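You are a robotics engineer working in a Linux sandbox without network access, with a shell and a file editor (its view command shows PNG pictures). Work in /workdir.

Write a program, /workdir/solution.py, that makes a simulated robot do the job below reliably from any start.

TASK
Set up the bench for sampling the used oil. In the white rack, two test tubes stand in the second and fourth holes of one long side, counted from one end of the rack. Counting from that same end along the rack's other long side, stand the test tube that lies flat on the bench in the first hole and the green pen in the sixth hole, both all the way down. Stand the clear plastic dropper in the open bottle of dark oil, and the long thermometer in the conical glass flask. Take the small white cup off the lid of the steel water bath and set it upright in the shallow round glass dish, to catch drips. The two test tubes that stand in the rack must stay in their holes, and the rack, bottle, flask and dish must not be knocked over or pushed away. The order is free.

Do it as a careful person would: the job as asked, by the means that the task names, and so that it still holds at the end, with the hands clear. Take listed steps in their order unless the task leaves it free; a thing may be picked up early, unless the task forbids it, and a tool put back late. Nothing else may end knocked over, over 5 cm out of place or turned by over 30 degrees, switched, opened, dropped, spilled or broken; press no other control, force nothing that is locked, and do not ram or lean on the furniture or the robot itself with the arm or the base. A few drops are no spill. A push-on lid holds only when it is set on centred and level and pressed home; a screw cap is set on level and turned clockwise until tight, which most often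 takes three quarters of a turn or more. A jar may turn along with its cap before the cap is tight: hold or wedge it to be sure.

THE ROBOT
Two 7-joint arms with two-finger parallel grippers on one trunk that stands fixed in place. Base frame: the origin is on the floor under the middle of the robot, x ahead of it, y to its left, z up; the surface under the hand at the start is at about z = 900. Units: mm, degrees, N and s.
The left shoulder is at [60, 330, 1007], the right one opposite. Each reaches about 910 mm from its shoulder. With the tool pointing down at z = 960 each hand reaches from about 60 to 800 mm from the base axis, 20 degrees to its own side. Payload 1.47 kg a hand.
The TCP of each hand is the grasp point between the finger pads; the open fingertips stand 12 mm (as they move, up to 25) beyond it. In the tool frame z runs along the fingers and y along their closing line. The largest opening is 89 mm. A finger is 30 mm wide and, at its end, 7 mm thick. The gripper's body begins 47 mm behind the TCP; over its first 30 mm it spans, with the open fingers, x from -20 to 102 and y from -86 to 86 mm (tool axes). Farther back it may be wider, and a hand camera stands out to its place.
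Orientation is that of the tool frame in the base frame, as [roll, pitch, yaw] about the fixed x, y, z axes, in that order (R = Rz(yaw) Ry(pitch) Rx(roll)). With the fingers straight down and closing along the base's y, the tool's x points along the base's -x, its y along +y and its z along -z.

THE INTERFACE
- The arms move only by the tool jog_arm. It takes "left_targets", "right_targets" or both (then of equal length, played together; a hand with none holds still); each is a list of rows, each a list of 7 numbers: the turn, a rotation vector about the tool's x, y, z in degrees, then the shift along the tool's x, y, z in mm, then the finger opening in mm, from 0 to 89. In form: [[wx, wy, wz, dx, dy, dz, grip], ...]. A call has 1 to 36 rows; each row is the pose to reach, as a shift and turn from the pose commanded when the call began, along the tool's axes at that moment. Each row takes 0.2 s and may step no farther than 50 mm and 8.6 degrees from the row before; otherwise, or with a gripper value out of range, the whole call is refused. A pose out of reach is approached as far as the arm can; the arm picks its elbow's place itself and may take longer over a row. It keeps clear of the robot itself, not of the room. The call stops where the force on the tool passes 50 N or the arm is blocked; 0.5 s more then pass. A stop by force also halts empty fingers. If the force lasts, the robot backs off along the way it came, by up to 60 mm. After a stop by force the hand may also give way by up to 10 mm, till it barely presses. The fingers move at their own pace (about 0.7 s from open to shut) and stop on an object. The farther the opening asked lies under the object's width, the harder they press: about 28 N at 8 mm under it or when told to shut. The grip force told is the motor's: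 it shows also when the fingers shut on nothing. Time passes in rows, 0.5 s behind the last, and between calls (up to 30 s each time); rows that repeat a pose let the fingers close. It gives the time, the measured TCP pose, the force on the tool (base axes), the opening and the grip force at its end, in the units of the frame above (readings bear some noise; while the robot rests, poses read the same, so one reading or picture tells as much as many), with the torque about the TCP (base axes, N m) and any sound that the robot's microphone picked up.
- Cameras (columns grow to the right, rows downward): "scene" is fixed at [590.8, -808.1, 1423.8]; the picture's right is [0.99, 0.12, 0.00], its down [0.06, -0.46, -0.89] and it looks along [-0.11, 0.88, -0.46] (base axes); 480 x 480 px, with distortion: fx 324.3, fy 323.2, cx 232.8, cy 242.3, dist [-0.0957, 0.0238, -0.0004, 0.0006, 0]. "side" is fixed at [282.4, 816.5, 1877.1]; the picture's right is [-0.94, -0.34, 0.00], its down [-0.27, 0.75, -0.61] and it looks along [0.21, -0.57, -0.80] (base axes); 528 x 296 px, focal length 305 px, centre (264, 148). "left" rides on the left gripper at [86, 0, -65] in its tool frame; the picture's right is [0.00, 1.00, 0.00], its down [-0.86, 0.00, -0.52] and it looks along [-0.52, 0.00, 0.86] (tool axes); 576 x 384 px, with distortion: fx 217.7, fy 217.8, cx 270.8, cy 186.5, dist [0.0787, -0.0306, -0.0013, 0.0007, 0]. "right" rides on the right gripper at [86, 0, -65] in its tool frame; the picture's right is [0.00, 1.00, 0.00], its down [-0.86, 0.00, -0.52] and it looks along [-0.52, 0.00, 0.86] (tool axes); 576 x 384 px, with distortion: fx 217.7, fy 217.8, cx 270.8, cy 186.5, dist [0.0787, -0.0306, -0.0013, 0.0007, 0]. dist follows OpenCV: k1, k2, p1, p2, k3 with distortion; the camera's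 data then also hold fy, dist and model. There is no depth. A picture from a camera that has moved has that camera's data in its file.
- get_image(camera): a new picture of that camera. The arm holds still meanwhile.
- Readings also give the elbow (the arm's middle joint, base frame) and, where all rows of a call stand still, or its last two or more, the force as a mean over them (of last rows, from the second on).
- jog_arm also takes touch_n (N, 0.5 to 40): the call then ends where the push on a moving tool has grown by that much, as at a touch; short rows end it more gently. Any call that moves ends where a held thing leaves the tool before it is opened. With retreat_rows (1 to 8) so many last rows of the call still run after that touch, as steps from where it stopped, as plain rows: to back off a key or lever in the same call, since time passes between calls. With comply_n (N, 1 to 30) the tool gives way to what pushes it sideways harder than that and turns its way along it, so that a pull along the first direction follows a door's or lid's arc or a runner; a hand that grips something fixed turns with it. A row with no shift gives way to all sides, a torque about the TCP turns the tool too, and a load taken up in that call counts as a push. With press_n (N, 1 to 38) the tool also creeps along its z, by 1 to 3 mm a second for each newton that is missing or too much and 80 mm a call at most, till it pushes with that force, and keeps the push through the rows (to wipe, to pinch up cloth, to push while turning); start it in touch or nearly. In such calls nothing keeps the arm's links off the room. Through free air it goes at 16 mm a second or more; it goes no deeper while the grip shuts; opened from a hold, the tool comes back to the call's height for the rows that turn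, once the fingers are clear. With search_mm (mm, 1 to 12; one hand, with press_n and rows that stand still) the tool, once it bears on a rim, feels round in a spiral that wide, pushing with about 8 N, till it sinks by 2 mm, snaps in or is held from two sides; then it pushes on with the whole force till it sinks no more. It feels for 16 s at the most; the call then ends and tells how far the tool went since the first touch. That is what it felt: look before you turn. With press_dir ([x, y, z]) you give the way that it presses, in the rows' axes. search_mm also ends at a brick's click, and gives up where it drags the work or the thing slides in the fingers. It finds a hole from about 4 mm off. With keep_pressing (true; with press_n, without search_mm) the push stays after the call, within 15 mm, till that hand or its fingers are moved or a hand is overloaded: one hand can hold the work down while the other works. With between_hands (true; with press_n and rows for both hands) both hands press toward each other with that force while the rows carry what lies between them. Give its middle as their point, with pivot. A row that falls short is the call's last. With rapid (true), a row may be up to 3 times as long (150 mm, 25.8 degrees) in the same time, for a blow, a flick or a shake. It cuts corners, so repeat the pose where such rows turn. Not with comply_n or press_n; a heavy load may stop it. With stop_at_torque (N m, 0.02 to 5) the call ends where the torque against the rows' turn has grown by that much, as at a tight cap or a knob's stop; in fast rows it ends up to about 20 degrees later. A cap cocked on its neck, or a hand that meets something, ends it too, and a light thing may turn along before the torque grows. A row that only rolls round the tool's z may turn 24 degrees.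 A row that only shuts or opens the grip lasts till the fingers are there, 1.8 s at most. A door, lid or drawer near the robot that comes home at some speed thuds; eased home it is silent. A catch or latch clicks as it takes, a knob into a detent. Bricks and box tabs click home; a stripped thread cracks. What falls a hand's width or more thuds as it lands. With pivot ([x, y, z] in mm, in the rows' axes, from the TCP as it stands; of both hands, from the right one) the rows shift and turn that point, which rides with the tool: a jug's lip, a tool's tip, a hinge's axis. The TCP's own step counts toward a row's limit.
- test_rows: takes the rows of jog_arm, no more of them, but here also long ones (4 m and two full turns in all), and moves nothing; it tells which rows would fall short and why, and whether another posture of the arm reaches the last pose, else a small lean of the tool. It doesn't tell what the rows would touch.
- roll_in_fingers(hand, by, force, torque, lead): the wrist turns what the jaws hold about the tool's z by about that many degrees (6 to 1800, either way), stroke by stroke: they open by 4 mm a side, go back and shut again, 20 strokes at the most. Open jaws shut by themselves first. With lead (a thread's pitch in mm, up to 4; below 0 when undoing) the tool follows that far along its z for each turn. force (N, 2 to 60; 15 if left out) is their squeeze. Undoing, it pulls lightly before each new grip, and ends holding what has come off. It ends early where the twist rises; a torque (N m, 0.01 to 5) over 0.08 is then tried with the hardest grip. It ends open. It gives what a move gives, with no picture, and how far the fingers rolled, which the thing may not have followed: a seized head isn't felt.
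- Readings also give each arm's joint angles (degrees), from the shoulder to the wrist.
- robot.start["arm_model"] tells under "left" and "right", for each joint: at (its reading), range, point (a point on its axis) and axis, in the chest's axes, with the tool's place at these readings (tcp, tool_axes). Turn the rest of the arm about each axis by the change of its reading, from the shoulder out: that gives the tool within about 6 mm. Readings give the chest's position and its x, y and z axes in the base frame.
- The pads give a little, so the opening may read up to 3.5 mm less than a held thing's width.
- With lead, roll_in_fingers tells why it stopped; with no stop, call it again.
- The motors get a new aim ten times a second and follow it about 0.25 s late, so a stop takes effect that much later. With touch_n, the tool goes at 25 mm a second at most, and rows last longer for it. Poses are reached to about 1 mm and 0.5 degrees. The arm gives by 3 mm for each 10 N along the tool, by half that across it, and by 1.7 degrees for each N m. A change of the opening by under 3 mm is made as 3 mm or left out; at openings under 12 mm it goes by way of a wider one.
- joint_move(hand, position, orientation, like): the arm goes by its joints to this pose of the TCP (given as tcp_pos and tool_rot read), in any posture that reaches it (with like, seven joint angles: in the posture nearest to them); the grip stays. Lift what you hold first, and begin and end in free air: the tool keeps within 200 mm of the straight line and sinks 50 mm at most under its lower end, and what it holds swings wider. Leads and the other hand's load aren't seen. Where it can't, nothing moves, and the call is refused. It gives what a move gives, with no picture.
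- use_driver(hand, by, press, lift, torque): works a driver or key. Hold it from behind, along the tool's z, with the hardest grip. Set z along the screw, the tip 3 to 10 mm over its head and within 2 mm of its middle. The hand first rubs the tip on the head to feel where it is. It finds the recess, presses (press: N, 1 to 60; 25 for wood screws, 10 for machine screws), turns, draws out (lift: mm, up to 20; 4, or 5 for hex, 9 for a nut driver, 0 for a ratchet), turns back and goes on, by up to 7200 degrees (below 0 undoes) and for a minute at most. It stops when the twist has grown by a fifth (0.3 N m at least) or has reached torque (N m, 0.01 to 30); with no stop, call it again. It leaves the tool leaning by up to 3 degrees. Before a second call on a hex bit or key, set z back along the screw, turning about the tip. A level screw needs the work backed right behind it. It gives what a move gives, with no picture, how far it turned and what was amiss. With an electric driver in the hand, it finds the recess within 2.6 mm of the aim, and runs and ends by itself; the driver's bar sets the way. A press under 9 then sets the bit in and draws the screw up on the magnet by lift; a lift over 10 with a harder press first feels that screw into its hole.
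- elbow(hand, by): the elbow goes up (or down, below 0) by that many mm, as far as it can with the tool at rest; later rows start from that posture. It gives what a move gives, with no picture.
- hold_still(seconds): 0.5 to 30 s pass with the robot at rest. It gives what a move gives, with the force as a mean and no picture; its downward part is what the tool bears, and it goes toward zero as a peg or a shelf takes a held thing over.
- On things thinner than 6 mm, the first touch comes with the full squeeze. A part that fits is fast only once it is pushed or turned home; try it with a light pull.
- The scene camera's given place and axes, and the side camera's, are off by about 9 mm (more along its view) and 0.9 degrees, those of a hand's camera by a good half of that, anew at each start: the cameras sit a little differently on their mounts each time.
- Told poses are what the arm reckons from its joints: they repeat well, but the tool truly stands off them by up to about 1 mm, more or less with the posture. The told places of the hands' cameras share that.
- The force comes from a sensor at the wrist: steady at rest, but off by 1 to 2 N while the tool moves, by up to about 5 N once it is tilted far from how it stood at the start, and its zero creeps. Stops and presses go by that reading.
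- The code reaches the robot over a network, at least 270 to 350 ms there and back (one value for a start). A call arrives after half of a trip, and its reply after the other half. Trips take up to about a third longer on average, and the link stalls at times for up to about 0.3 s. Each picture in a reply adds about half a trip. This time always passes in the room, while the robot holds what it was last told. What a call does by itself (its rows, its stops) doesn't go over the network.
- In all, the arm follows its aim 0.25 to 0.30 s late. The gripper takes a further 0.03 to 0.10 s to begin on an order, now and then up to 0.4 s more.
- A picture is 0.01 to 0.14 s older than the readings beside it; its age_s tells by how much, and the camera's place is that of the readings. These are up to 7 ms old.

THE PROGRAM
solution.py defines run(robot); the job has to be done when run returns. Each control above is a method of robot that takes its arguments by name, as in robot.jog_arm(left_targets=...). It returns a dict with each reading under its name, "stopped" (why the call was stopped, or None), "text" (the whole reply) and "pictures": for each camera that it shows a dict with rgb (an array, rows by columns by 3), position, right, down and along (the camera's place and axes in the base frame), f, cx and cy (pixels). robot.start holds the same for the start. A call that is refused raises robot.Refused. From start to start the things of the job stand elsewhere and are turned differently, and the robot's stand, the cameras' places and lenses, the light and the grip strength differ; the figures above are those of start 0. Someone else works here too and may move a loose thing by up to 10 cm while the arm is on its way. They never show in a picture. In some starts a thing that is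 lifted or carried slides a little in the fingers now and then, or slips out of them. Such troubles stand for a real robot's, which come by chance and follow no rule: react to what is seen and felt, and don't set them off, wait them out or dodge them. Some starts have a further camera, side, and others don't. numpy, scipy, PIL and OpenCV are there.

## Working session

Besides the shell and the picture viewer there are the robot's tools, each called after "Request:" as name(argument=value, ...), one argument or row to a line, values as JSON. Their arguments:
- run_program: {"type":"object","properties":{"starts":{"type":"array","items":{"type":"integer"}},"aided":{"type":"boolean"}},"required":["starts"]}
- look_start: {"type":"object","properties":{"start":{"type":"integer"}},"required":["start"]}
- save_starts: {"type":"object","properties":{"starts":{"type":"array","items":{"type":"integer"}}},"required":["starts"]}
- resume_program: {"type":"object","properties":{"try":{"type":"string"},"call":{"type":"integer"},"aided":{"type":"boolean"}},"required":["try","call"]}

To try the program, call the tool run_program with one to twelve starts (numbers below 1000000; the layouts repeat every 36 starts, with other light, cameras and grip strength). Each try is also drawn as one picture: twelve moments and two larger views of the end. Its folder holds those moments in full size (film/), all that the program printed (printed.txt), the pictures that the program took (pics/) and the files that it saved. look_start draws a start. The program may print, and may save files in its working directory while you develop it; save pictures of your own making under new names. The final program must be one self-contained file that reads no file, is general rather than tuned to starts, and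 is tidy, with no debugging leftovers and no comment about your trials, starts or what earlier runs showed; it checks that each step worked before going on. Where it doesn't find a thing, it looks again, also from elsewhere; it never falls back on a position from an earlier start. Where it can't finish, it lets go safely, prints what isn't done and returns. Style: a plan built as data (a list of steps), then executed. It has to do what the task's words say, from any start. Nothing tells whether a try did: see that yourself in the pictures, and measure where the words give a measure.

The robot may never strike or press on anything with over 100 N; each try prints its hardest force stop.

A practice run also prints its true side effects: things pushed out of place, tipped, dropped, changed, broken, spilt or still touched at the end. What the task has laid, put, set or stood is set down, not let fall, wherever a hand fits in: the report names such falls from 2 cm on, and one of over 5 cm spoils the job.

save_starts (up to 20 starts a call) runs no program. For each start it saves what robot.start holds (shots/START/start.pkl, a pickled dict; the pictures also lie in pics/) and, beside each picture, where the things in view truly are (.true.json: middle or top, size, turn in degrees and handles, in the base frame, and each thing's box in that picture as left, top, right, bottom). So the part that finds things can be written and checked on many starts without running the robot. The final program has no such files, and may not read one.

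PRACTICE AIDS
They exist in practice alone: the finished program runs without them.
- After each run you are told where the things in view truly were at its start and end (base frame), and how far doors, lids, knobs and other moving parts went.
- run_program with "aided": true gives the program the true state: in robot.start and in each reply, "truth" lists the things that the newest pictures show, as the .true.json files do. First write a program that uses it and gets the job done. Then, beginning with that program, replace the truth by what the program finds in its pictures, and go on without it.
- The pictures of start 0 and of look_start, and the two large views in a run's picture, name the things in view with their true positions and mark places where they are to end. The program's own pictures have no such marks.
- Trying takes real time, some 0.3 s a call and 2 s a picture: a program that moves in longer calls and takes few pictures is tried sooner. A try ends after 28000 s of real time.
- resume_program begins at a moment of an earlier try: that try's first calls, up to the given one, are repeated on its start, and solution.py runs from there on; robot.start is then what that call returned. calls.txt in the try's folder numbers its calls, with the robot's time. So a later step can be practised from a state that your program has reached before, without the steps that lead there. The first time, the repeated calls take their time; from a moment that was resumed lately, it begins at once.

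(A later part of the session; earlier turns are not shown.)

View /workdir/dev/a.png

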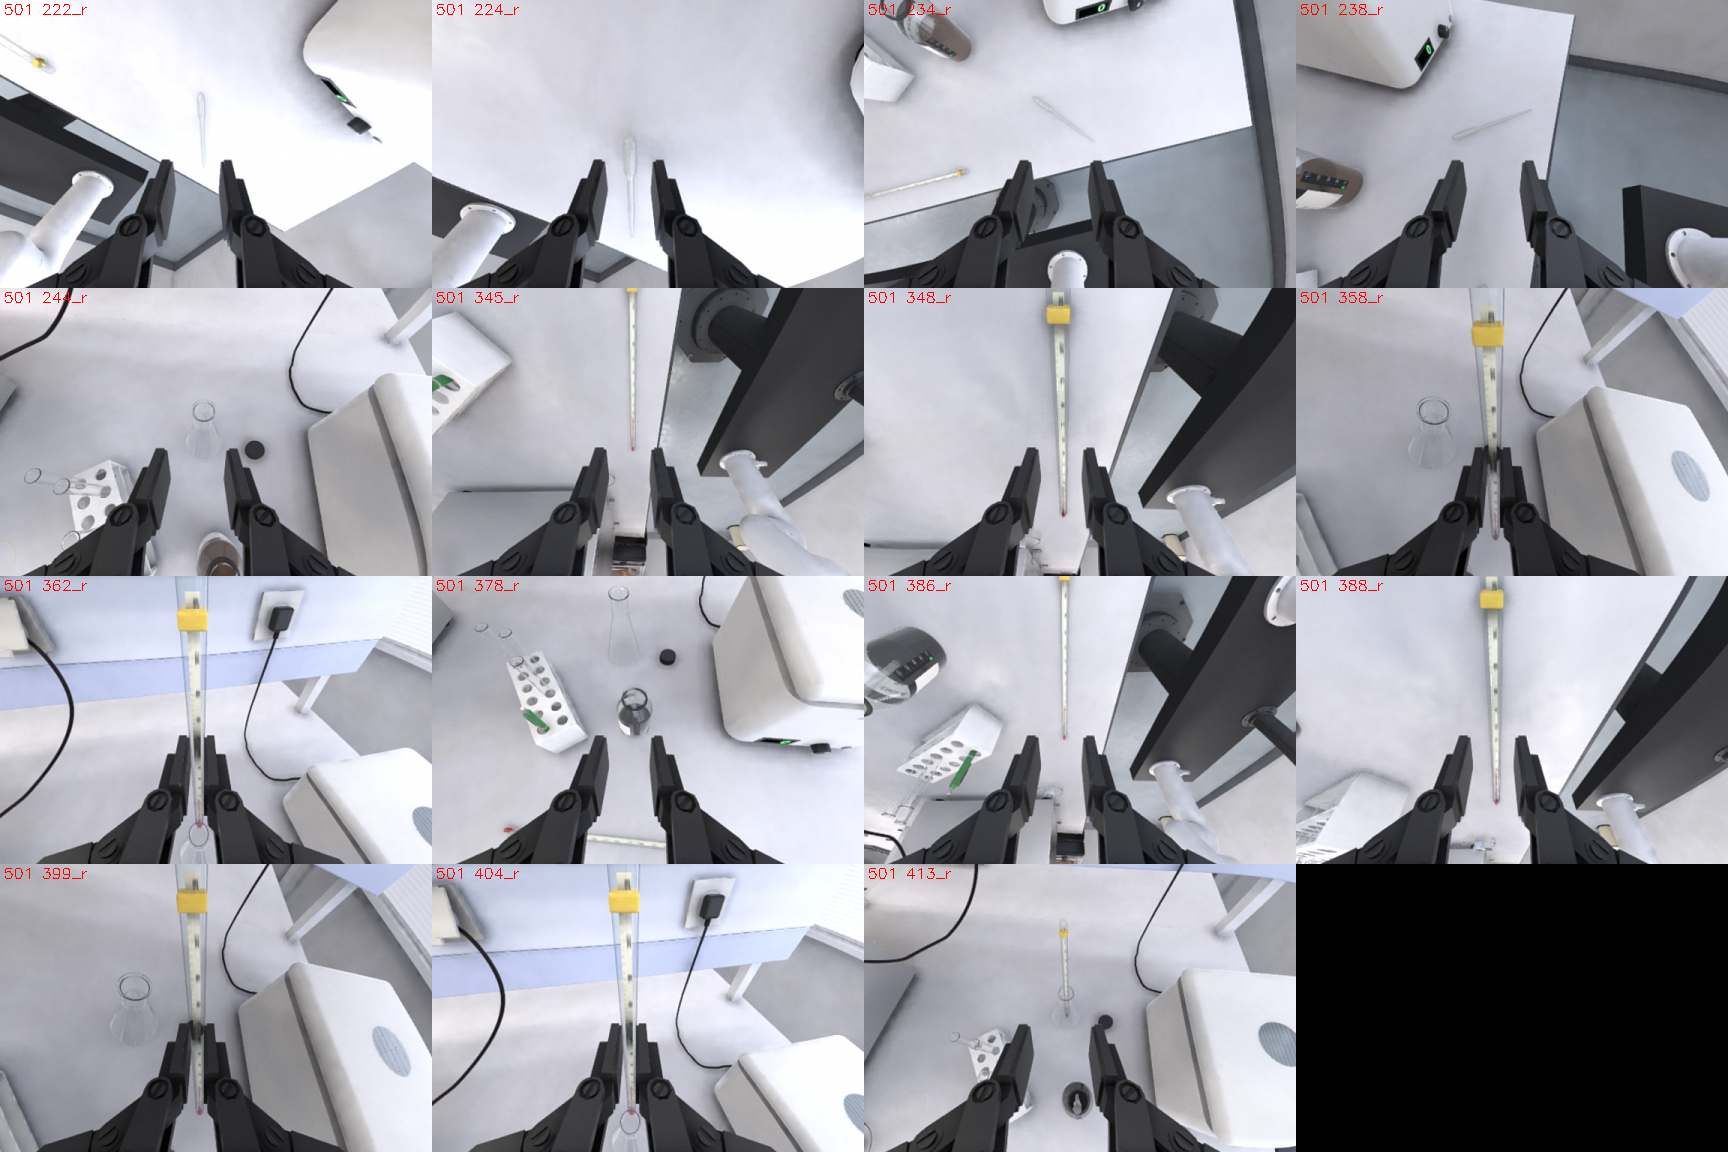

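```bash
cd /workdir; wc -l parts/*; grep -n "^def \|^class \|^# ---" solution.py | sed -n 30,200p | cut -c1-110
```

```text
    19 parts/p0_head.py
   148 parts/p1_kin.py
   256 parts/p2_space.py
   236 parts/p3_view.py
   122 parts/p4_calib.py
   175 parts/p5_things.py
   257 parts/p6_ways.py
   130 parts/p7_arms.py
    73 parts/p81_bench.py
    72 parts/p82_rings.py
   190 parts/p83_rods.py
    53 parts/p91_move.py
   259 parts/p92_find.py
   413 parts/p93_work.py
  2403 total
294:class Space:
413:def sweep(change):
418:def posture_cost(joints, now):
425:def tightness(room, margin):
429:# ---------------------------------------------------------------- pictures
434:class Mount:
446:def picture_pose(picture):
451:class View:
573:class Patch:
614:def blur(image, sigma):
618:def correlate(image, kernel):
622:def slopes(image):
626:def summit(values):
633:def onto_level(rays, camera, z):
639:class Trace:
661:def circle(count):
667:# ---------------------------------------------------------------- the rack, and the hand cameras' true pl
675:def finger_outline():
688:def fit_mount_to_fingers(view):
704:def refit_mounts(mounts):
740:def hole_map(patch, view):
755:def search_rack(views, centre, size, yaws):
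770:def sight_holes(view, frame):
791:# ---------------------------------------------------------------- the furniture and the things
818:def on_lid(point):
822:def furniture(bench):
830:class RodKind:
848:class VesselKind:
870:class Rod:
890:def rod_spheres(name, rod):
895:class Rack:
904:def middle_of(name, place):
910:class Bench:
968:# ---------------------------------------------------------------- ways for the hand: (cost, corners, deta
978:def clear_ways(ways, solids, opening, least, ample=25.0, load=None):
991:class Grasp:
1017:def lying(name, middle, direction):
1022:def standing_grasps(name):
1032:def shifting_grasps(name):
1043:def release_opening(name):
1047:def grasp_ways(bench, hand, name, rod, grasp):
1064:def free_spots(bench, name):
1079:def upright(held, azimuth, lean=0.0):
1088:def insertion(bench, name, into, held, azimuth, lean):
1103:def insertion_ways(bench, hand, name, into, held):
1123:class CupGrasp:
1154:def cup_ways(bench, rim, grasp):
1168:def view_pose(mount, target, distance, azimuth, lean, aside=0.0):
1178:def view_ways(bench, mount, hand, target, distance, opening=89.0, load=None, unlike=(), without=(), least
1198:def survey_points(bench):
1207:def coverage(view, points, screens):
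1211:def survey_ways(bench, view, points):
1227:# ---------------------------------------------------------------- the robot
1232:class Trouble(Exception):
1236:class Setback(Trouble):
1240:class Dropped(Trouble):
1244:class Missing(Trouble):
1248:class Arms:
1354:def hops(a, b):
1359:# ---------------------------------------------------------------- finding the bench
1371:def furniture_line(frames, start, end):
1376:def line_contrast(view, frames, start, end, beside):
1387:def edge_evidence(view, points, tangents):
1396:def front_edge(views):
1415:def find_bench(views, earlier=None):
1434:# ---------------------------------------------------------------- finding round things by their rims
1437:class Ring:
1454:def ridge(middle, one, other, contrast):
1460:def ring_map(patch, view, ring, screens=()):
1476:def fused(maps, step):
1483:def search_ring(views, name, centre, size, yaw=0.0, screens=(), allowed=None):
1496:def find_standing_tubes(views, frame):
1508:# ---------------------------------------------------------------- finding rods
1511:class Stroke:
1553:def probes(stroke):
1571:def likeness(view, strokes, feet, axes, hidden=None):
1597:def fit_lying(view, name, rod, screens, rough=False):
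1627:def weigh_rod(views, name, rod, screens):
1643:def line_maps(patch, view, strokes, directions, screens, allowed):
1666:def search_rod(views, name, centre, size, yaw, screens, allowed):
1689:def standing_likeness(view, name, into, mouth, floor):
1700:# ---------------------------------------------------------------- getting about
1702:class Mover:
1755:# ---------------------------------------------------------------- looking for the things
1764:def length_of(name):
1768:def eyes_of(views):
1772:class Finder(Mover):
2008:# ---------------------------------------------------------------- the work
2011:class Hold:
2019:class Worker(Finder):
2381:class Step:
2399:def run(robot):
```

```bash
cd /workdir; cat parts/p83_rods.py; sed -n 1,190p parts/p3_view.py
```

```text
# ---------------------------------------------------------------- finding rods

@dataclass(frozen=True)
class Stroke:
    """A line in a rod's look: a 'band' on its axis, its two 'sides', a 'ring' round it, or a 'cap' over an end."""
    shape: str
    span: tuple         # from and to, in mm from the foot
    radius: float
    beside: float       # how far to each side of the line the ground is sampled
    layer: str
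    contrast: float     # by how much the line is typically lower than that, in this layer
    weight: float       # below 0: the line must not be there
    wide: bool = False  # whether it serves to look for the rod over a wide area


LOOKS = {
    'test tube': (Stroke('sides', (12, 143), 7.3, 3.0, 'light', 0.03, 3, True),
                  Stroke('band', (12, 143), 2.0, 7.6, 'light', -0.035, 3, True),
                  Stroke('ring', (149.0, 149.0), 8.0, 3.5, 'light', 0.09, 4),
                  Stroke('ring', (149.0, 149.0), 20.0, 3.5, 'light', 0.09, -4),
                  Stroke('cap', (9, 2), 7.0, 3.0, 'light', 0.04, 0.7),
                  Stroke('ring', (1.0, 1.0), 8.0, 3.5, 'light', 0.12, -2),
                  Stroke('band', (-18, -4), 2.0, 7.6, 'light', -0.035, -1),
                  Stroke('band', (156, 170), 2.0, 7.6, 'light', -0.035, -1)),
    'dropper': (Stroke('band', (30, 148), 1.0, 10.0, 'green', -0.016, 4, True),
                Stroke('band', (6, 32), 0.5, 5.0, 'light', 0.04, 1),
                Stroke('band', (45, 105), 2.8, 7.0, 'light', 0.04, 1.5),
                Stroke('sides', (117, 145), 5.3, 3.5, 'light', 0.04, 2),
                Stroke('cap', (148, 154), 5.0, 3.5, 'light', 0.05, 1),
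                Stroke('band', (-18, -3), 0.5, 5.0, 'light', 0.05, -0.7),
                Stroke('band', (160, 176), 1.0, 10.0, 'green', -0.016, -1)),
    'pen': (Stroke('band', (55, 130), 2.0, 9.0, 'green', -0.25, 3, True),
            Stroke('band', (21, 51), 2.5, 8.0, 'light', 0.9, 2),
            Stroke('band', (22, 48), 1.0, 9.0, 'green', -0.2, -1),
            Stroke('band', (-4, 14), 0.0, 9.0, 'light', 0.9, -1),
            Stroke('band', (138, 152), 0.0, 9.0, 'green', -0.25, -1)),
    'thermometer': (Stroke('band', (110, 268), 1.5, 10.0, 'green', -0.014, 3, True),
                    Stroke('sides', (25, 268), 4.5, 3.0, 'light', 0.06, 2, True),
                    Stroke('band', (4, 14), 1.0, 8.0, 'green', 0.15, 2.5),
                    Stroke('band', (275, 284), 3.0, 11.0, 'warm', -0.3, 3.5)),
}
PIECE = 5  # so many neighbouring points of a stroke are averaged against the picture's grain


@lru_cache(maxsize=None)
def probes(stroke):
    """A stroke's points: how far along the rod, and offsets and directions as (across, toward the eye, lengthwise).

    The first half of them lie on one side of the rod, the second half on the other."""
    start, end = stroke.span
    along_rod = np.full(PIECE, start)
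    if stroke.shape == 'ring':
        angles = np.linspace(-64.0, 64.0, PIECE)
        outward, tangents = heading(angles), heading(angles + 90)
    elif stroke.shape == 'cap':
        angles = np.linspace(20.0, 84.0, PIECE)
        outward, tangents = (heading(a)[:, [0, 2, 1]] * [1, 1, np.sign(end - start)] for a in (angles, angles + 90))
    else:
        along_rod = np.linspace(start, end, PIECE * (1 + int((end - start) / 24)))
        outward, tangents = heading(0.0 * along_rod), np.tile(UP, (len(along_rod), 1))
    return np.tile(along_rod, 2), *(np.concatenate([v, v * [-1, 1, 1]]) for v in (stroke.radius * outward, tangents))


def likeness(view, strokes, feet, axes, hidden=None):
    """For rod poses (n, 3): how much the view shows these strokes there, and how much of them it covers."""
    total = cover = 0.0
    for stroke in strokes:
        along_rod, offsets, tangents = probes(stroke)
        points = feet[:, None] + along_rod[:, None] * axes[:, None]
        sight = unit(view.eye - points)
        across = unit(np.cross(axes[:, None], sight))
        lengthwise = np.cross(sight, across) if stroke.shape == 'cap' else axes[:, None]
        basis = (across, np.cross(across, axes[:, None]), lengthwise)
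        middle = points + sum(offsets[:, k, None] * basis[k] for k in range(3))
        aside = stroke.beside * unit(np.cross(sum(tangents[:, k, None] * basis[k] for k in range(3)), sight))
        ground = points if stroke.shape == 'band' else middle
        pixels = view.project(np.stack([middle, ground + aside, ground - aside]))
        seen = (view.read('clear', pixels) > 0.99).all(0) & (True if hidden is None else ~hidden(points))
        pieces = (len(feet), 2, -1, PIECE)
        values = (view.read(stroke.layer, pixels) * seen).reshape(3, *pieces).mean(-1)
        share = seen.reshape(pieces).mean(-1)
        halves = (np.maximum(ridge(*values / (share + 1e-6), stroke.contrast), -0.5) * share).mean(2)
        value = 0.5 * (halves.min(1) + halves.mean(1))
        total = total + stroke.weight * (value if stroke.weight > 0 else np.maximum(value, 0))
        cover = cover + max(stroke.weight, 0) * seen.mean(1)
    whole = sum(max(stroke.weight, 0) for stroke in strokes)
    return total / whole, cover / whole


def fit_lying(view, name, rod, screens, rough=False):
    """Refines a lying rod's place, known to a few mm or only roughly: the rod, its likeness and its cover."""
    half = RODS[name].length / 2
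    middle, direction = rod.at(half), bearing(rod.axis)
    marks = np.arange(-3 * half - 20, 3 * half + 20, 4.0)
    screened = view.screened(rod.at(half + marks), screens)

    def hidden(points):
        return np.interp((points - rod.at(half)) @ rod.axis, marks, screened) > 0.5

    look, body = LOOKS[name], [stroke for stroke in LOOKS[name] if stroke.wide]
    sliding, fine, tilt = np.arange(-0.7 * half, 0.7 * half, 1.5), np.arange(-1.0, 1.1, 0.5), 75 / half
    if rough:
        stages = [(body, [0], np.arange(-6.0, 6.1, 1.5), tilt * np.arange(-4.5, 4.6, 1.5)),
                  (body, sliding[::4], [0], [0]), (body, [0], 2 * fine, 2 * tilt * fine),
                  (look, sliding, [0], [0]), (look, 2 * fine, 2 * fine, [0])]
    else:
        stages = [(look, np.arange(-12.0, 12.1), np.arange(-5.0, 5.1), 3 * tilt * fine)]
    stages += [(look, [0], fine, 1.2 * tilt * fine), (look, fine, fine, [0])]
    for strokes, *steps in stages:
        ahead, aside, turned = np.array(list(product(*steps)), float).T
        middles = middle + ahead[:, None] * heading(direction) + aside[:, None] * heading(direction + 90)
        axes = heading(direction + turned)
        score, cover = likeness(view, strokes, middles - half * axes, axes, hidden)
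        change = np.abs(ahead) + np.abs(aside) + np.abs(turned)
        best = np.argmax(score / (cover + 0.3) - (2e-4 if rough else 2e-3) * change)
        middle, direction = middles[best], direction + turned[best]
    return lying(name, middle, direction), float(score[best]), float(cover[best])


def weigh_rod(views, name, rod, screens):
    """What the best views make of a rod that may lie either way round: the rod, its score and its lead."""
    points = rod.at(np.linspace(0, RODS[name].length, 9))
    worths = [view.worth(points, 4.0).mean() * (view.sees(points) & ~view.screened(points, screens)).mean() ** 2
              for view in views]
    order = [k for k in np.argsort(worths)[::-1][:5] if worths[k] > max(0.5 * max(worths), 0.1)]
    readings = [(0.0, rod)]
    for way in (rod, rod.reversed(RODS[name].length)) if order else ():
        fits = [fit_lying(views[k], name, way, screens, True) for k in order]
        weights = [worths[k] ** 2 for k in order]
        score = np.dot(weights, [fit[1] for fit in fits]) / (np.dot(weights, [fit[2] for fit in fits]) + 0.1)
        readings.append((float(score), fits[np.argmax([w * fit[1] for w, fit in zip(weights, fits)])][0]))
    readings.sort(key=lambda reading: -reading[0])
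    return readings[0][1], readings[0][0], readings[0][0] - readings[min(1, len(order))][0]


def line_maps(patch, view, strokes, directions, screens, allowed):
    """For each direction, how much each place looks like a piece of the rod; and how much the view counts there."""
    cover = patch.lay(view, 'light', screens)[1] * allowed
    worth = np.float32(cv2.erode(cover, np.ones((5, 5))) * view.worth(patch.points, 3.6))
    maps = np.zeros((len(directions), *patch.shape), np.float32)
    x, y, width, height = cv2.boundingRect(np.uint8(worth > 0.2))
    window = np.s_[y:y + height, x:x + width]
    for stroke in strokes if min(width, height) > 10 else ():
        image = patch.lay(view, stroke.layer)[0][window]
        image = blur(image, 0.7) if stroke.shape == 'band' else image
        for k, direction in enumerate(directions):
            smooth, aside = patch.mean_along(image, 24.0 * heading(direction)), heading(direction + 90)
            line = np.maximum(ridge(smooth, patch.ahead(smooth, stroke.beside * aside),
                                    patch.ahead(smooth, -stroke.beside * aside), 0.6 * stroke.contrast), -0.1)
            if stroke.shape == 'sides':
                line = cv2.dilate(line, cv2.getStructuringElement(cv2.MORPH_CROSS, (3, 3)))
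                line = np.minimum(patch.ahead(line, stroke.radius * aside), patch.ahead(line, -stroke.radius * aside))
            maps[k][window] += line * worth[window] / len(strokes)
    for k, direction in enumerate(directions if min(width, height) > 10 else ()):
        maps[k][window] = cv2.dilate(patch.mean_along(maps[k][window], 60.0 * heading(direction)), np.ones((3, 3)))
    return maps, worth


def search_rod(views, name, centre, size, yaw, screens, allowed):
    """The likeliest lying rod within a patch about the centre: the rod, its score, and the lead of that way round."""
    kind, strokes = RODS[name], [stroke for stroke in LOOKS[name] if stroke.wide]
    patch = Patch(np.r_[centre[:2], BENCH_Z + kind.height], size, 2.0, yaw)
    directions, free = np.arange(0.0, 180.0, 5.0), np.float32(allowed(patch.points))
    total, weight = np.zeros((len(directions), *patch.shape), np.float32), 0.15
    for view in views:
        maps, worth = line_maps(patch, view, strokes, directions, screens, free)
        total += maps * worth
        weight = weight + worth ** 2
    length = strokes[0].span[1] - strokes[0].span[0]
    score = np.array([patch.mean_along(m / weight, (length - 40) * heading(d)) for m, d in zip(total, directions)])
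    best, found = score.max(0) * free, []
    for _ in range(4):
        i, j = np.unravel_index(best.argmax(), best.shape)
        rod = lying(name, patch.at((i, j)), directions[score[:, i, j].argmax()])
        best[Capsule(rod.foot, rod.at(kind.length), 16.0).distance(patch.points) < 0] = -1
        rod, value, lead = weigh_rod(views, name, rod, screens)
        room_for_it = min(allowed(rod.at(np.linspace(0, kind.length, 12))).mean() / 0.7, 1.0)
        found.append((rod, value * room_for_it, lead))
    return max(found, key=lambda f: f[1])


def standing_likeness(view, name, into, mouth, floor):
    """How much the view shows the rod standing in this mouth, whichever way it leans."""
    play = {'rack': (4.0, 5.0), 'bottle': (9.0, 24.0), 'flask': (10.0, 34.0)}[into]  # at the mouth and at the floor
    ways = np.concatenate([share * circle(count)[0] for share, count in ((0, 1), (0.35, 10), (0.7, 20), (1.0, 32))])
    shifts = np.array([[x, y, 0] for x in (-2.5, 0, 2.5) for y in (-2.5, 0, 2.5)])
    feet = (np.r_[mouth[:2], floor] - play[1] * ways + shifts[:, None]).reshape(-1, 3)
    axes = np.tile(unit(sum(play) * ways + (mouth[2] - floor) * UP), (len(shifts), 1))
    score, cover = likeness(view, LOOKS[name], feet, axes, lambda points: points[..., 2] < mouth[2] + 2)
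    return float((score / (cover + 0.1)).max())
# ---------------------------------------------------------------- pictures

BENCH_Z = 900.0


class Mount:
    """Where a hand camera sits in the tool frame; it starts as told and is refined on the fingers and the rack."""

    def __init__(self, told):
        self.told, self.change = told, np.zeros(6)
        self.fingers, self.sightings = None, []

    def matrix(self, change=None):
        change = self.change if change is None else change
        return self.told @ pose(Rotation.from_rotvec(change[3:], degrees=True).as_matrix(), change[:3])


def picture_pose(picture):
    axes = np.stack([picture['right'], picture['down'], picture['along']], 1)
    return pose(Rotation.from_matrix(axes).as_matrix(), picture['position'])


class View:
    """A picture with its camera; that of a hand is placed by the tool's pose and the mount."""

    def __init__(self, picture, hand=None, tool=None, mount=None, opening=89.0, load=None):
        self.rgb = np.asarray(picture['rgb'])
        self.hand, self.tool, self.mount, self.opening, self.load = hand, tool, mount, opening, load
        self.told = picture_pose(picture)
        self.focal = np.array([picture['f'], picture.get('fy', picture['f'])])
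        self.centre = np.array([picture['cx'], picture['cy']])
        self.dist = np.array(picture.get('dist', np.zeros(5)), float)
        self.layers = {}

    @property
    def camera(self):
        return self.told if self.hand is None else self.tool @ self.mount.matrix()

    @property
    def eye(self):
        return self.camera[:3, 3]

    def project(self, points, camera=None):
        """Pixels of points (..., 3); far outside the picture for what lies behind or beside the camera."""
        camera = self.camera if camera is None else camera
        p = (points - camera[:3, 3]) @ camera[:3, :3]
        depth = np.maximum(p[..., 2], 1e-3)
        x, y = p[..., 0] / depth, p[..., 1] / depth
        r2 = np.minimum(x * x + y * y, 2.8)
        k1, k2, p1, p2, k3 = self.dist
        scale = 1 + r2 * (k1 + r2 * (k2 + r2 * k3))
        u = x * scale + 2 * p1 * x * y + p2 * (r2 + 2 * x * x)
        v = y * scale + 2 * p2 * x * y + p1 * (r2 + 2 * y * y)
        pixels = np.stack([u, v], -1) * self.focal + self.centre
        pixels[(r2 >= 2.8) | (p[..., 2] < 1)] = -1000.0
        return pixels

    def rays(self, pixels):
        """Directions in the camera's frame, with a depth of one."""
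        lens = np.array([[self.focal[0], 0, self.centre[0]], [0, self.focal[1], self.centre[1]], [0, 0, 1]])
        flat = cv2.undistortPoints(np.asarray(pixels, float).reshape(-1, 1, 2), lens, self.dist)[:, 0]
        return np.c_[flat, np.ones(len(flat))]

    def layer(self, name):
        if name not in self.layers:
            self.layers[name] = getattr(self, 'make_' + name)()
        return self.layers[name]

    def make_colour(self):
        return np.log(self.rgb.astype(np.float32) + 12)

    def make_light(self):
        return np.log(self.layer('grey') + 12)

    def make_slope(self):
        return np.dstack(slopes(blur(self.layer('light'), 1.2))[::-1])

    def make_green(self):
        return self.layer('colour') @ np.float32([-0.5, 1, -0.5])

    def make_warm(self):
        return self.layer('colour') @ np.float32([1, 0, -1])

    def make_grey(self):
        return self.rgb.astype(np.float32) @ np.float32([0.3, 0.5, 0.2])

    def make_clear(self):
        """One where the picture shows the room, zero on the hand's own gripper and at the border."""
        clear = np.zeros(self.rgb.shape[:2], np.uint8)
        clear[2:-2, 2:-2] = 1
        if self.hand is not None:
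            half, tip = self.opening / 2, fingertip(self.opening)
            boxes = [((-25, -55, -150), (25, 55, -45))]
            for side in (-1, 1):
                boxes += [((-16, side * (half - 1), tip + 1), (16, side * (half + 8), tip - 60)),
                          ((-16, side * half, tip - 12), (16, side * (half + 16), tip - 60)),
                          ((-18, side * (half + 2), tip - 42), (18, side * (half + 30), -60)),
                          ((-10, side * (half + 10), -32), (10, side * (63 + 0.55 * half), -60))]
            if self.load is not None:
                boxes += [(bead[:3] - bead[3], bead[:3] + bead[3]) for bead in self.load]
            slack = 1.0
            for a, b in boxes:
                low, high = np.minimum(a, b) - slack, np.maximum(a, b) + slack
                solid = np.stack(np.meshgrid(*np.linspace(low, high, 7).T), -1).reshape(-1, 3)
                pixels = self.project(solid, self.mount.matrix())
                pixels = pixels[pixels[:, 0] > -900]
                if len(pixels) > 2:
                    cv2.fillConvexPoly(clear, cv2.convexHull(pixels.astype(np.int32)), 0)
        return clear.astype(np.float32)

    def read(self, name, pixels):
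        """A layer's values at pixels (..., 2)."""
        shape = pixels.shape[:-1]
        flat = pixels.reshape(-1, 2).astype(np.float32)
        padded = np.zeros((-(-len(flat) // 1024) * 1024, 2), np.float32)
        padded[:len(flat)] = flat
        border = cv2.BORDER_CONSTANT if name == 'clear' else cv2.BORDER_REPLICATE
        values = cv2.remap(self.layer(name), padded.reshape(-1, 1024, 2), None, cv2.INTER_LINEAR, borderMode=border)
        return values.reshape(-1, *values.shape[2:])[:len(flat)].reshape(shape + values.shape[2:])

    def sees(self, points):
        return self.read('clear', self.project(np.asarray(points, float))) > 0.99

    def grain(self, points):
        """How many mm a pixel spans at these points."""
        return np.linalg.norm(points - self.eye, axis=-1) / self.focal[0]

    def worth(self, points, coarsest):
        """From one where level details show sharply, to zero where a pixel spans the coarsest mm."""
        steep = (self.eye[2] - points[..., 2]) / np.linalg.norm(points - self.eye, axis=-1)
        span = self.grain(points) / np.sqrt(np.maximum(steep, 0.01))
        return np.float32(np.clip((1 - span / coarsest) / 0.55, 0, 1))

    def screened(self, points, screens):
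        """Which of the points are hidden by one of these solids."""
        rise = np.maximum(self.eye[2] - points[..., 2:], 1.0)
        hidden = np.zeros(points.shape[:-1], bool)
        for height in (3, 25, 50, 75, 105, 135, 170, 220, 280) if screens else ():
            on_ray = points + (self.eye - points) * np.minimum(height / rise, 0.9)
            for solid in screens:
                hidden |= solid.distance(on_ray) < 3
        return hidden


class Patch:
    """A level grid of points, onto which pictures are laid."""

    def __init__(self, centre, size, step, yaw=0.0):
        self.step = step
        self.axes = np.array([heading(yaw), heading(yaw + 90.0)])
        self.shape = tuple(int(n) for n in np.ceil(np.broadcast_to(size, 2) / step))
        self.origin = np.array(centre, float) - (np.array(self.shape) - 1) / 2 * step @ self.axes
        self.points = self.at(np.stack(np.indices(self.shape), -1))

    def at(self, index):
        return self.origin + np.asarray(index, float) * self.step @ self.axes

    def lay(self, view, name, screens=()):
        """The layer as it falls on the grid, and where the view covers the grid."""
        pixels = view.project(self.points)
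        cover = view.read('clear', pixels) > 0.99
        skip = max(1, int(8 / self.step))
        hidden = view.screened(self.points[::skip, ::skip], screens)
        cover &= ~hidden.repeat(skip, 0).repeat(skip, 1)[:self.shape[0], :self.shape[1]]
        return view.read(name, pixels), cover.astype(np.float32)

    def ahead(self, image, offset):
        """For each place, the image's value at this offset from it."""
        di, dj = self.axes @ offset / self.step
        return cv2.warpAffine(image, np.array([[1, 0, -dj], [0, 1, -di]]), image.shape[::-1])

    def mean_along(self, image, span):
        """For each place, the image's mean over a line of this span with its middle there."""
        image = (self.ahead(image, span / 4) + self.ahead(image, -span / 4)) / 2
        return image if np.linalg.norm(span) < 3.5 * self.step else self.mean_along(image, span / 2)

    def highest(self, image, border):
        """Where the image is highest, leaving out a border of that many mm, and its value there."""
        n = max(int(border / self.step), 1)
        inner = image[n:-n, n:-n]
        i, j = np.add(np.unravel_index(inner.argmax(), inner.shape), n)
        index = i - 1 + summit(image[i - 1:i + 2, j])[0], j - 1 + summit(image[i, j - 1:j + 2])[0]
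        return self.at(index), float(image[i, j])


def blur(image, sigma):
    return cv2.GaussianBlur(image, (0, 0), sigma)


def correlate(image, kernel):
```

```bash
cd /workdir; cat parts/p92_find.py; cat parts/p5_things.py | sed -n 35,175p
```

```text
# ---------------------------------------------------------------- looking for the things

# The score from which a thing counts as seen, in the order in which they are looked for.
SURE = {'bottle': 0.28, 'flask': 0.3, 'dish': 0.3, 'pen': 0.55, 'thermometer': 0.45, 'dropper': 0.45, 'test tube': 0.36,
        'cup': 0.3, 'rack': 0.3}
CLEAR_LEAD = 0.07
LID_SPOTS = ((565, 620, LID_Z), (565, 400, LID_Z))


def length_of(name):
    return RODS[name].length if name in RODS else 0.0


def eyes_of(views):
    return [view.eye for view in views]


class Finder(Mover):
    """Looks with the hands' cameras, and keeps the bench's places up to date."""

    def __init__(self, robot):
        super().__init__(robot)
        self.rack_visit = 0

    def look_ways(self, hand, name, target, distance, unlike=()):
        without = (name, 'bench', 'unseen', 'standing tubes', *RODS, *(('bath',) if on_lid(target) else ()))
        arms, least_lean = self.arms, {'bottle': 25, 'flask': 25, 'rack': 15}.get(name, 0)
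        return view_ways(self.bench, arms.mounts[hand], hand, target, distance, arms.opening[hand], arms.load[hand],
                         unlike, without, least_lean)

    def look_at(self, name, target, distance, unlike=(), hand=None, near=None):
        """A view of a thing's place, not from near the points in unlike: by the given, the laden or the better hand."""
        hands = [hand] if hand else [h for h in HANDS if self.arms.load[h] is not None] or HANDS
        ways = {h: self.look_ways(h, name, target, distance, unlike) for h in hands}
        if len(hands) > 1:
            hands = sorted(hands, key=lambda h: (self.rate(h, ways[h]) or [np.inf])[0])
        self.go(hands[0], ways[hands[0]], near=near)
        return self.arms.look(hands[0])

    def survey(self, views, wanted):
        """Further looks, till every part of the bench is covered that many times in these views and the new ones."""
        points, screens = survey_points(self.bench), self.bench.screens(())
        need = np.maximum(wanted - sum(coverage(view, points, screens) for view in views), np.zeros(len(points)))
        options = {view.hand: survey_ways(self.bench, view, points) for view in self.arms.start_views if view.hand}
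        chosen = []
        for _ in range(12):
            gains = {hand: [np.minimum(need, covered) @ need for _, covered in options[hand]] for hand in HANDS}
            most = max(max(gains[hand], default=0) for hand in HANDS)
            if most < 4:
                break
            ways = {hand: [(70 * (1 - gain / most), [tool], covered)
                           for gain, (tool, covered) in zip(gains[hand], options[hand]) if gain > 3] for hand in HANDS}
            rated = [(best, hand) for hand in HANDS if (best := self.rate(hand, ways[hand], now=EASY_POSTURE))]
            if not rated:
                break
            (_, posture, way), hand = min(rated, key=lambda r: r[0][0])
            chosen.append((hand, posture, way))
            need = np.maximum(need - way[2], 0)
        new = []
        for hand in HANDS:
            mine = [c for c in chosen if c[0] == hand]
            while mine:
                _, _, way = mine.pop(int(np.argmin([sweep(c[1] - self.arms.joints(hand)) for c in mine])))
                with suppress(Setback):
                    self.go(hand, [way])
                    new.append(self.arms.look(hand))
        return new

    def sight_rack(self, view, frame):
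        """Notes where the holes show in the view, to refine that hand's mount; tells whether enough of them did."""
        near, score = search_rack([view], frame[:3, 3], 24, bearing(frame[:3, 0]) + np.arange(-3.0, 3.1, 1.5))
        pixels, good = sight_holes(view, near)
        if score > 0.2 and good.sum() > 5:
            view.mount.sightings.append((self.rack_visit, frame, view, pixels, good))
        return score > 0.2 and good.sum() > 5

    def find_rack(self, views, hands=HANDS):
        """Finds the rack and its standing tubes, and with its holes how the hands' cameras truly sit."""
        frame, score = search_rack(views, apply(self.bench.frame, [650, 0, 0]), 900, np.arange(0.0, 180.0, 3.0))
        note('rack', score)
        if score < 0.8 * SURE['rack']:
            return False
        self.bench.places['rack'] = Rack(frame, 1)
        self.rack_visit += 1
        middle = frame[:3, 3]
        sighted = [view for view in views if view.worth(middle, 2.8) > 0.8 and self.sight_rack(view, frame)]
        for round_number in range(3):
            for hand in sorted(hands, key=lambda hand: hand != views[-1].hand):
                mine = [view for view in sighted if view.hand == hand]
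                for _ in range(1 + (len(mine) < 2 and not round_number)):
                    with suppress(Setback):
                        views.append(self.look_at('rack', middle, 240.0, eyes_of(mine), hand))
                        mine.append(views[-1])
                        sighted.append(views[-1])
                        self.sight_rack(views[-1], frame)
            frames = refit_mounts(list(self.arms.mounts.values()))
            self.bench.places['rack'], lead = find_standing_tubes(views, frames.get(self.rack_visit, frame))
            note('standing tubes', lead)
            if lead > 0.2:
                return True
        del self.bench.places['rack']
        return False

    def search(self, name, views, centre=None, size=None):
        """The likeliest place of a thing in the views, its score, and for a rod the lead of that way round."""
        bench = self.bench
        if centre is None:
            centre, size = apply(bench.frame, [650, 70, BENCH_Z]), (700, 1140)
        yaw = bearing(bench.frame[:3, 0])
        if on_lid(centre):
            lid = bench.furniture['bath'][0]
            return *search_ring(views, 'cup on the lid', centre, size, yaw,
                                allowed=lambda points: lid.distance(points - 60 * UP) < -5), 1.0
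        screens = bench.screens_for(name)

        def allowed(points):
            ground = np.zeros(points.shape[:-1] + (4,))
            ground[..., :2], ground[..., 2] = points[..., :2], BENCH_Z + 6
            clear = gap(ground[..., None, :], screens) > (3 if name in RODS else 15)
            return clear & (bench.local(points)[..., 0] > BENCH_EDGE + 3)

        if name in RODS:
            return search_rod(views, name, centre, size, yaw, screens, allowed)
        return *search_ring(views, name, centre, size, yaw, screens, allowed), 1.0

    def find(self, name, views, centre=None, size=None):
        """Finds a thing in the views, looking closer at the likeliest place till it is sure; tells whether it did."""
        if name == 'rack':
            return self.find_rack(views, [h for h in HANDS if self.arms.load[h] is not None] or HANDS)
        close = []
        for looks_left in (3, 2, 1, 0):
            place, score, lead = self.search(name, views, centre, size)
            if close:
                nearby = self.search(name, close, middle_of(name, place), 30 + length_of(name))
                note('close', name, place, score, lead, *nearby)
                place, score, lead = max((place, score, lead), nearby, key=lambda found: found[1])
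            note(name, place, score, lead)
            if (score > SURE[name] and lead > CLEAR_LEAD) or (not looks_left and score > 0.7 * SURE[name]):
                self.bench.places[name] = place
                return True
            if not looks_left or score < (0.35 if close else 0.2) * SURE[name]:
                break
            with suppress(Setback):
                close.append(self.look_closely(name, place, close))
                views.append(close[-1])
        return False

    def look_closely(self, name, place, earlier):
        """A close view of a thing; of a tube from beyond each end in turn, as its rim shows from the open side only."""
        eyes, target = eyes_of(earlier), middle_of(name, place)
        if name != 'test tube':
            return self.look_at(name, target, 290.0 if name == 'thermometer' else 220.0, eyes)
        outward = place.axis * (-1 if sum((eye - target) @ place.axis for eye in eyes) > 0 else 1)
        unlike = [*eyes, target + 200 * UP, target - 100 * outward + 170 * UP]
        return self.look_at(name, target + 70 * outward, 200.0, unlike)

    def find_anew(self, name):
        """Looks for a thing about where it was last, then wherever it may be."""
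        bench = self.bench
        last = middle_of(name, bench.places.pop(name)) if name in bench.places else bench.lost.pop(name, None)
        if name in VESSELS or name == 'rack':
            bench.unseen = [bench.tall_things() if last is None else Column(last, 210.0, TUBE_TOP)]
        spots = ([] if last is None else [last]) + (list(apply(bench.frame, LID_SPOTS)) if name == 'cup' else [])
        try:
            for spot in spots:
                views = []
                for distance in (260.0,) if on_lid(spot) else (340.0, 300.0):
                    with suppress(Setback):
                        views.append(self.look_at(name, spot, distance, eyes_of(views)))
                if views and self.find(name, views, spot, 300 + length_of(name)):
                    return
            if any(load is not None for load in self.arms.load.values()) or not self.find(name, self.survey([], 1.8)):
                raise Missing(f'the {name} is not to be seen')
        finally:
            bench.unseen = []

    def get_bearings(self):
        """Looks the bench over, and finds what stands and lies on it."""
        views = [view for view in self.arms.start_views if view.hand]
        views += self.survey(views, 1.5)
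        self.find('rack', views)
        self.bench.reframe(find_bench(views, self.bench.frame))
        for again in (False, True):
            missing = [name for name in ('rack', *VESSELS, *SEARCH_ORDER) if name not in self.bench.places]
            if missing and again:
                views += self.survey(views, 3.0)
            for name in missing:
                self.find(name, views)
                if all(tall in self.bench.places for tall in ('rack', 'bottle', 'flask')):
                    self.bench.unseen = []
        self.bench.unseen = []

    def seen_lying(self, view, name):
        """A rod as the view shows it at about its known place, or None if it does not lie there."""
        rod, screens = self.bench.places[name], self.bench.screens_for(name)
        seen, score, cover = fit_lying(view, name, rod, screens)
        if cover < 0.3:
            return rod
        for way, lead in ((rod, 0.04), (rod.reversed(RODS[name].length), 0.15)):
            other = fit_lying(view, name, way, screens, True)
            if other[1] / (other[2] + 0.1) > score / (cover + 0.1) + lead:
                seen, score, cover = other
        note('lies', name, seen, score / cover)
        return seen if score / cover > 0.7 * SURE[name] else None

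    def refresh(self, name, hand, target, near):
        """Makes sure of where a vessel or the rack stands, by a look with the hand that is about to go there."""
        views = []
        for _ in range(2):
            with suppress(Setback):
                views.append(self.look_at(name, target, 210.0, eyes_of(views), hand, near))
                place, score = self.sight(name, views[-1:], 30)
                off = np.linalg.norm((middle_of(name, place) - middle_of(name, self.bench.places[name]))[:2])
                note('stands', name, place, score, off)
                if score > 0.8 * SURE[name] and off < 7:
                    self.bench.places[name] = place
                    return
        self.find_anew(name)

    def sight(self, name, views, size):
        """The likeliest place of a vessel or the rack near where it is thought to be, and its score."""
        known = self.bench.places[name]
        if name != 'rack':
            return self.search(name, views, np.r_[known[:2], BENCH_Z], size)[:2]
        yaws = bearing(known.frame[:3, 0]) + np.arange(-2.0, 2.1, 0.5)
        frame, score = search_rack(views, known.frame[:3, 3], size, yaws)
        return Rack(frame, known.side), score

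    def has_moved(self, view, name):
        """Whether the view clearly shows a vessel or the rack away from its known place."""
        here, about = self.sight(name, [view], 20)[1], self.sight(name, [view], 260)[1]
        note('over', name, here, about)
        return about > max(SURE[name], 2.0 * here + 0.1)

    def check_neighbours(self, *names):
        """Makes sure that the tall vessels beside these things still stand where they did."""
        places = self.bench.places
        for vessel in ('bottle', 'flask'):
            if vessel in places and vessel not in names and any(
                    np.linalg.norm((middle_of(name, places[name]) - places[vessel])[:2]) < 280 for name in names):
                with suppress(Setback, Missing):
                    if self.has_moved(self.look_at(vessel, places[vessel], 250.0), vessel):
                        self.find_anew(vessel)

    def is_in_place(self, name, into):
        """Whether the thing is to be seen standing where it belongs."""
        mouth, floor = self.bench.mouth(name, into)
        views, distance = [], 330.0 if name == 'thermometer' else 230.0
        for _ in range(3):
            with suppress(Setback):
                views.append(self.look_at(into, mouth + 25 * UP, distance, eyes_of(views)))
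                if name in ('cup', 'test tube'):
                    score = search_ring(views[-1:], 'cup' if name == 'cup' else 'standing tube', mouth, 28)[1]
                else:
                    score = standing_likeness(views[-1], name, into, mouth, floor)
                note('in place', name, score)
                if score > 0.45 * SURE[name]:
                    return True
        return False
    solids['others'] += [Capsule(*apply(bench, [a, b]), radius) for a, b, radius in FURNITURE_RODS]
    return solids


@dataclass(frozen=True)
class RodKind:
    length: float
    radius: float       # where it is gripped
    height: float       # of its axis, as it lies
    grips: tuple        # places to grip, measured from the end that goes down; the best first
    pitches: tuple      # how far the hand may lean toward the upper end as it grips
    back: float         # how far the hand draws back after letting go


RODS = {
    'test tube': RodKind(150.0, 8.0, 8.2, (122, 110), (0, 15, 30, -12, 45, 58), 45.0),
    'pen': RodKind(142.0, 6.0, 5.0, (114, 104), (0, 12, 25, -10, 45, 58), 45.0),
    'dropper': RodKind(155.0, 6.5, 6.5, (137,), (0, 12, 25, -10, 45), 55.0),
    'thermometer': RodKind(300.0, 5.5, 5.4, (195, 175, 220, 255), (0, 12, -10, 24), 100.0),
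}


@dataclass(frozen=True)
class VesselKind:
    rim_z: float
    rim_radius: float
    floor_z: float
    outline: tuple      # (radius, top) of the columns that hold it


VESSELS = {
    'bottle': VesselKind(1033.0, 15.0, 903.5, ((32, 1010), (19, 1033))),
    'flask': VesselKind(1045.0, 17.0, 903.5, ((43, 940), (34, 975), (24, 1005), (19, 1045))),
    'dish': VesselKind(914.0, 43.5, 904.5, ((44, 914),)),
}
CUP_HEIGHT, CUP_RADIUS = 21.0, 15.0
TUBE_TOP = 1054.0
RACK_FLOOR = 904.0

GOAL_HOLE = {'test tube': 1, 'pen': 6}
MOUTH_STEP = {'rack': 6.0, 'bottle': 9.0, 'flask': 9.0}  # about the play that a rod has in each mouth
SEARCH_ORDER = ('pen', 'thermometer', 'dropper', 'test tube')  # the plainest first


@dataclass
class Rod:
    """A rod's place: the end that goes down, and the direction from there to the other end."""
    foot: np.ndarray
    axis: np.ndarray

    def at(self, distance):
        return self.foot + np.multiply.outer(distance, self.axis)

    def moved(self, frame):
        return Rod(apply(frame, self.foot), frame[:3, :3] @ self.axis)

    def reversed(self, length):
        return Rod(self.at(length), -self.axis)

    def turned(self, grip, degrees):
        """A held rod, turned about the fingers' closing line where it is gripped."""
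        axis = turn([0, 1, 0], degrees) @ self.axis
        return Rod(self.at(grip) - grip * axis, axis)


def rod_spheres(name, rod):
    return beads(rod.foot, rod.at(RODS[name].length), RODS[name].radius + 3, spacing=1.5)


@dataclass
class Rack:
    """The rack's frame at the level of its holes, and which of them hold the standing tubes."""
    frame: np.ndarray
    side: int

    def hole(self, number, with_tubes):
        return apply(self.frame, [30.0 * (number - 3.5), 16.0 * self.side * (1 if with_tubes else -1), 0])


def middle_of(name, place):
    if name in RODS:
        return place.at(RODS[name].length / 2)
    return place.frame[:3, 3] if name == 'rack' else place


class Bench:
    """What is known of the bench and of where the things on it are."""

    def __init__(self, frame):
        self.reframe(frame)
        self.places = {}            # where each thing is
        self.stood = {}             # what has been put into what
        self.lost = {}              # about where a thing that is missing was last
        self.found_again = set()    # things that a second search found where they were thought to be
        self.unseen = [self.tall_things()]

    def reframe(self, frame):
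        self.frame, self.furniture = frame, furniture(frame)

    def local(self, points):
        return apply(np.linalg.inv(self.frame), points)

    def tall_things(self):
        """The room that standing things may take up while their places are not known."""
        return Box(self.frame, (BENCH_EDGE + 90, -480, 880), (1000, 300, TUBE_TOP))

    def mouth(self, name, into):
        """The middle of the opening that a thing goes into, and the level of the floor under it."""
        if into == 'rack':
            return self.places['rack'].hole(GOAL_HOLE[name], False), RACK_FLOOR
        return np.r_[self.places[into][:2], VESSELS[into].rim_z], VESSELS[into].floor_z

    def solids(self, without=()):
        named = dict(self.furniture, unseen=self.unseen)
        for name, place in self.places.items():
            if name in RODS:
                named[name] = [Capsule(place.foot, place.at(RODS[name].length), RODS[name].radius + 1)]
            elif name in VESSELS:
                named[name] = [Column(place, radius, top) for radius, top in VESSELS[name].outline]
            elif name == 'cup':
                named[name] = [Capsule(place - 10 * UP, place - 9 * UP, CUP_RADIUS + 2)]
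            else:
                half = np.array([*RACK_SIZE, 0]) / 2
                named[name] = [Box(place.frame, -half - 74 * UP, half + 2 * UP)]
                named['standing tubes'] = [Column(place.hole(k, True), 13.0, TUBE_TOP) for k in (2, 4)]
        for name, into in self.stood.items():
            if name in RODS and into in self.places:
                mouth, floor = self.mouth(name, into)
                top = floor + RODS[name].length
                named[name] = [Column(mouth, {'rack': 14.0, 'bottle': 22.0, 'flask': 80.0}[into], top + 2)]
        return [solid for name, solids in named.items() if name not in without for solid in solids]

    def screens(self, names):
        """What a camera cannot see through: the apparatus, and those of the named things that have been found."""
        known = (*self.furniture, *self.places, *self.stood, 'unseen', 'standing tubes')
        return self.furniture['bath'] + self.furniture['centrifuge'] + self.solids([n for n in known if n not in names])

    def screens_for(self, name):
        """What may hide a thing or be taken for it; for a rod, that includes the edge of the bench."""
        edge = [Box(self.frame, (-900, -1500, 890), (BENCH_EDGE + 1, 1500, 912))] if name in RODS else []
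        return edge + self.screens({'rack', 'bottle', 'dish', 'pen', 'thermometer', 'dropper'} - {name})
```

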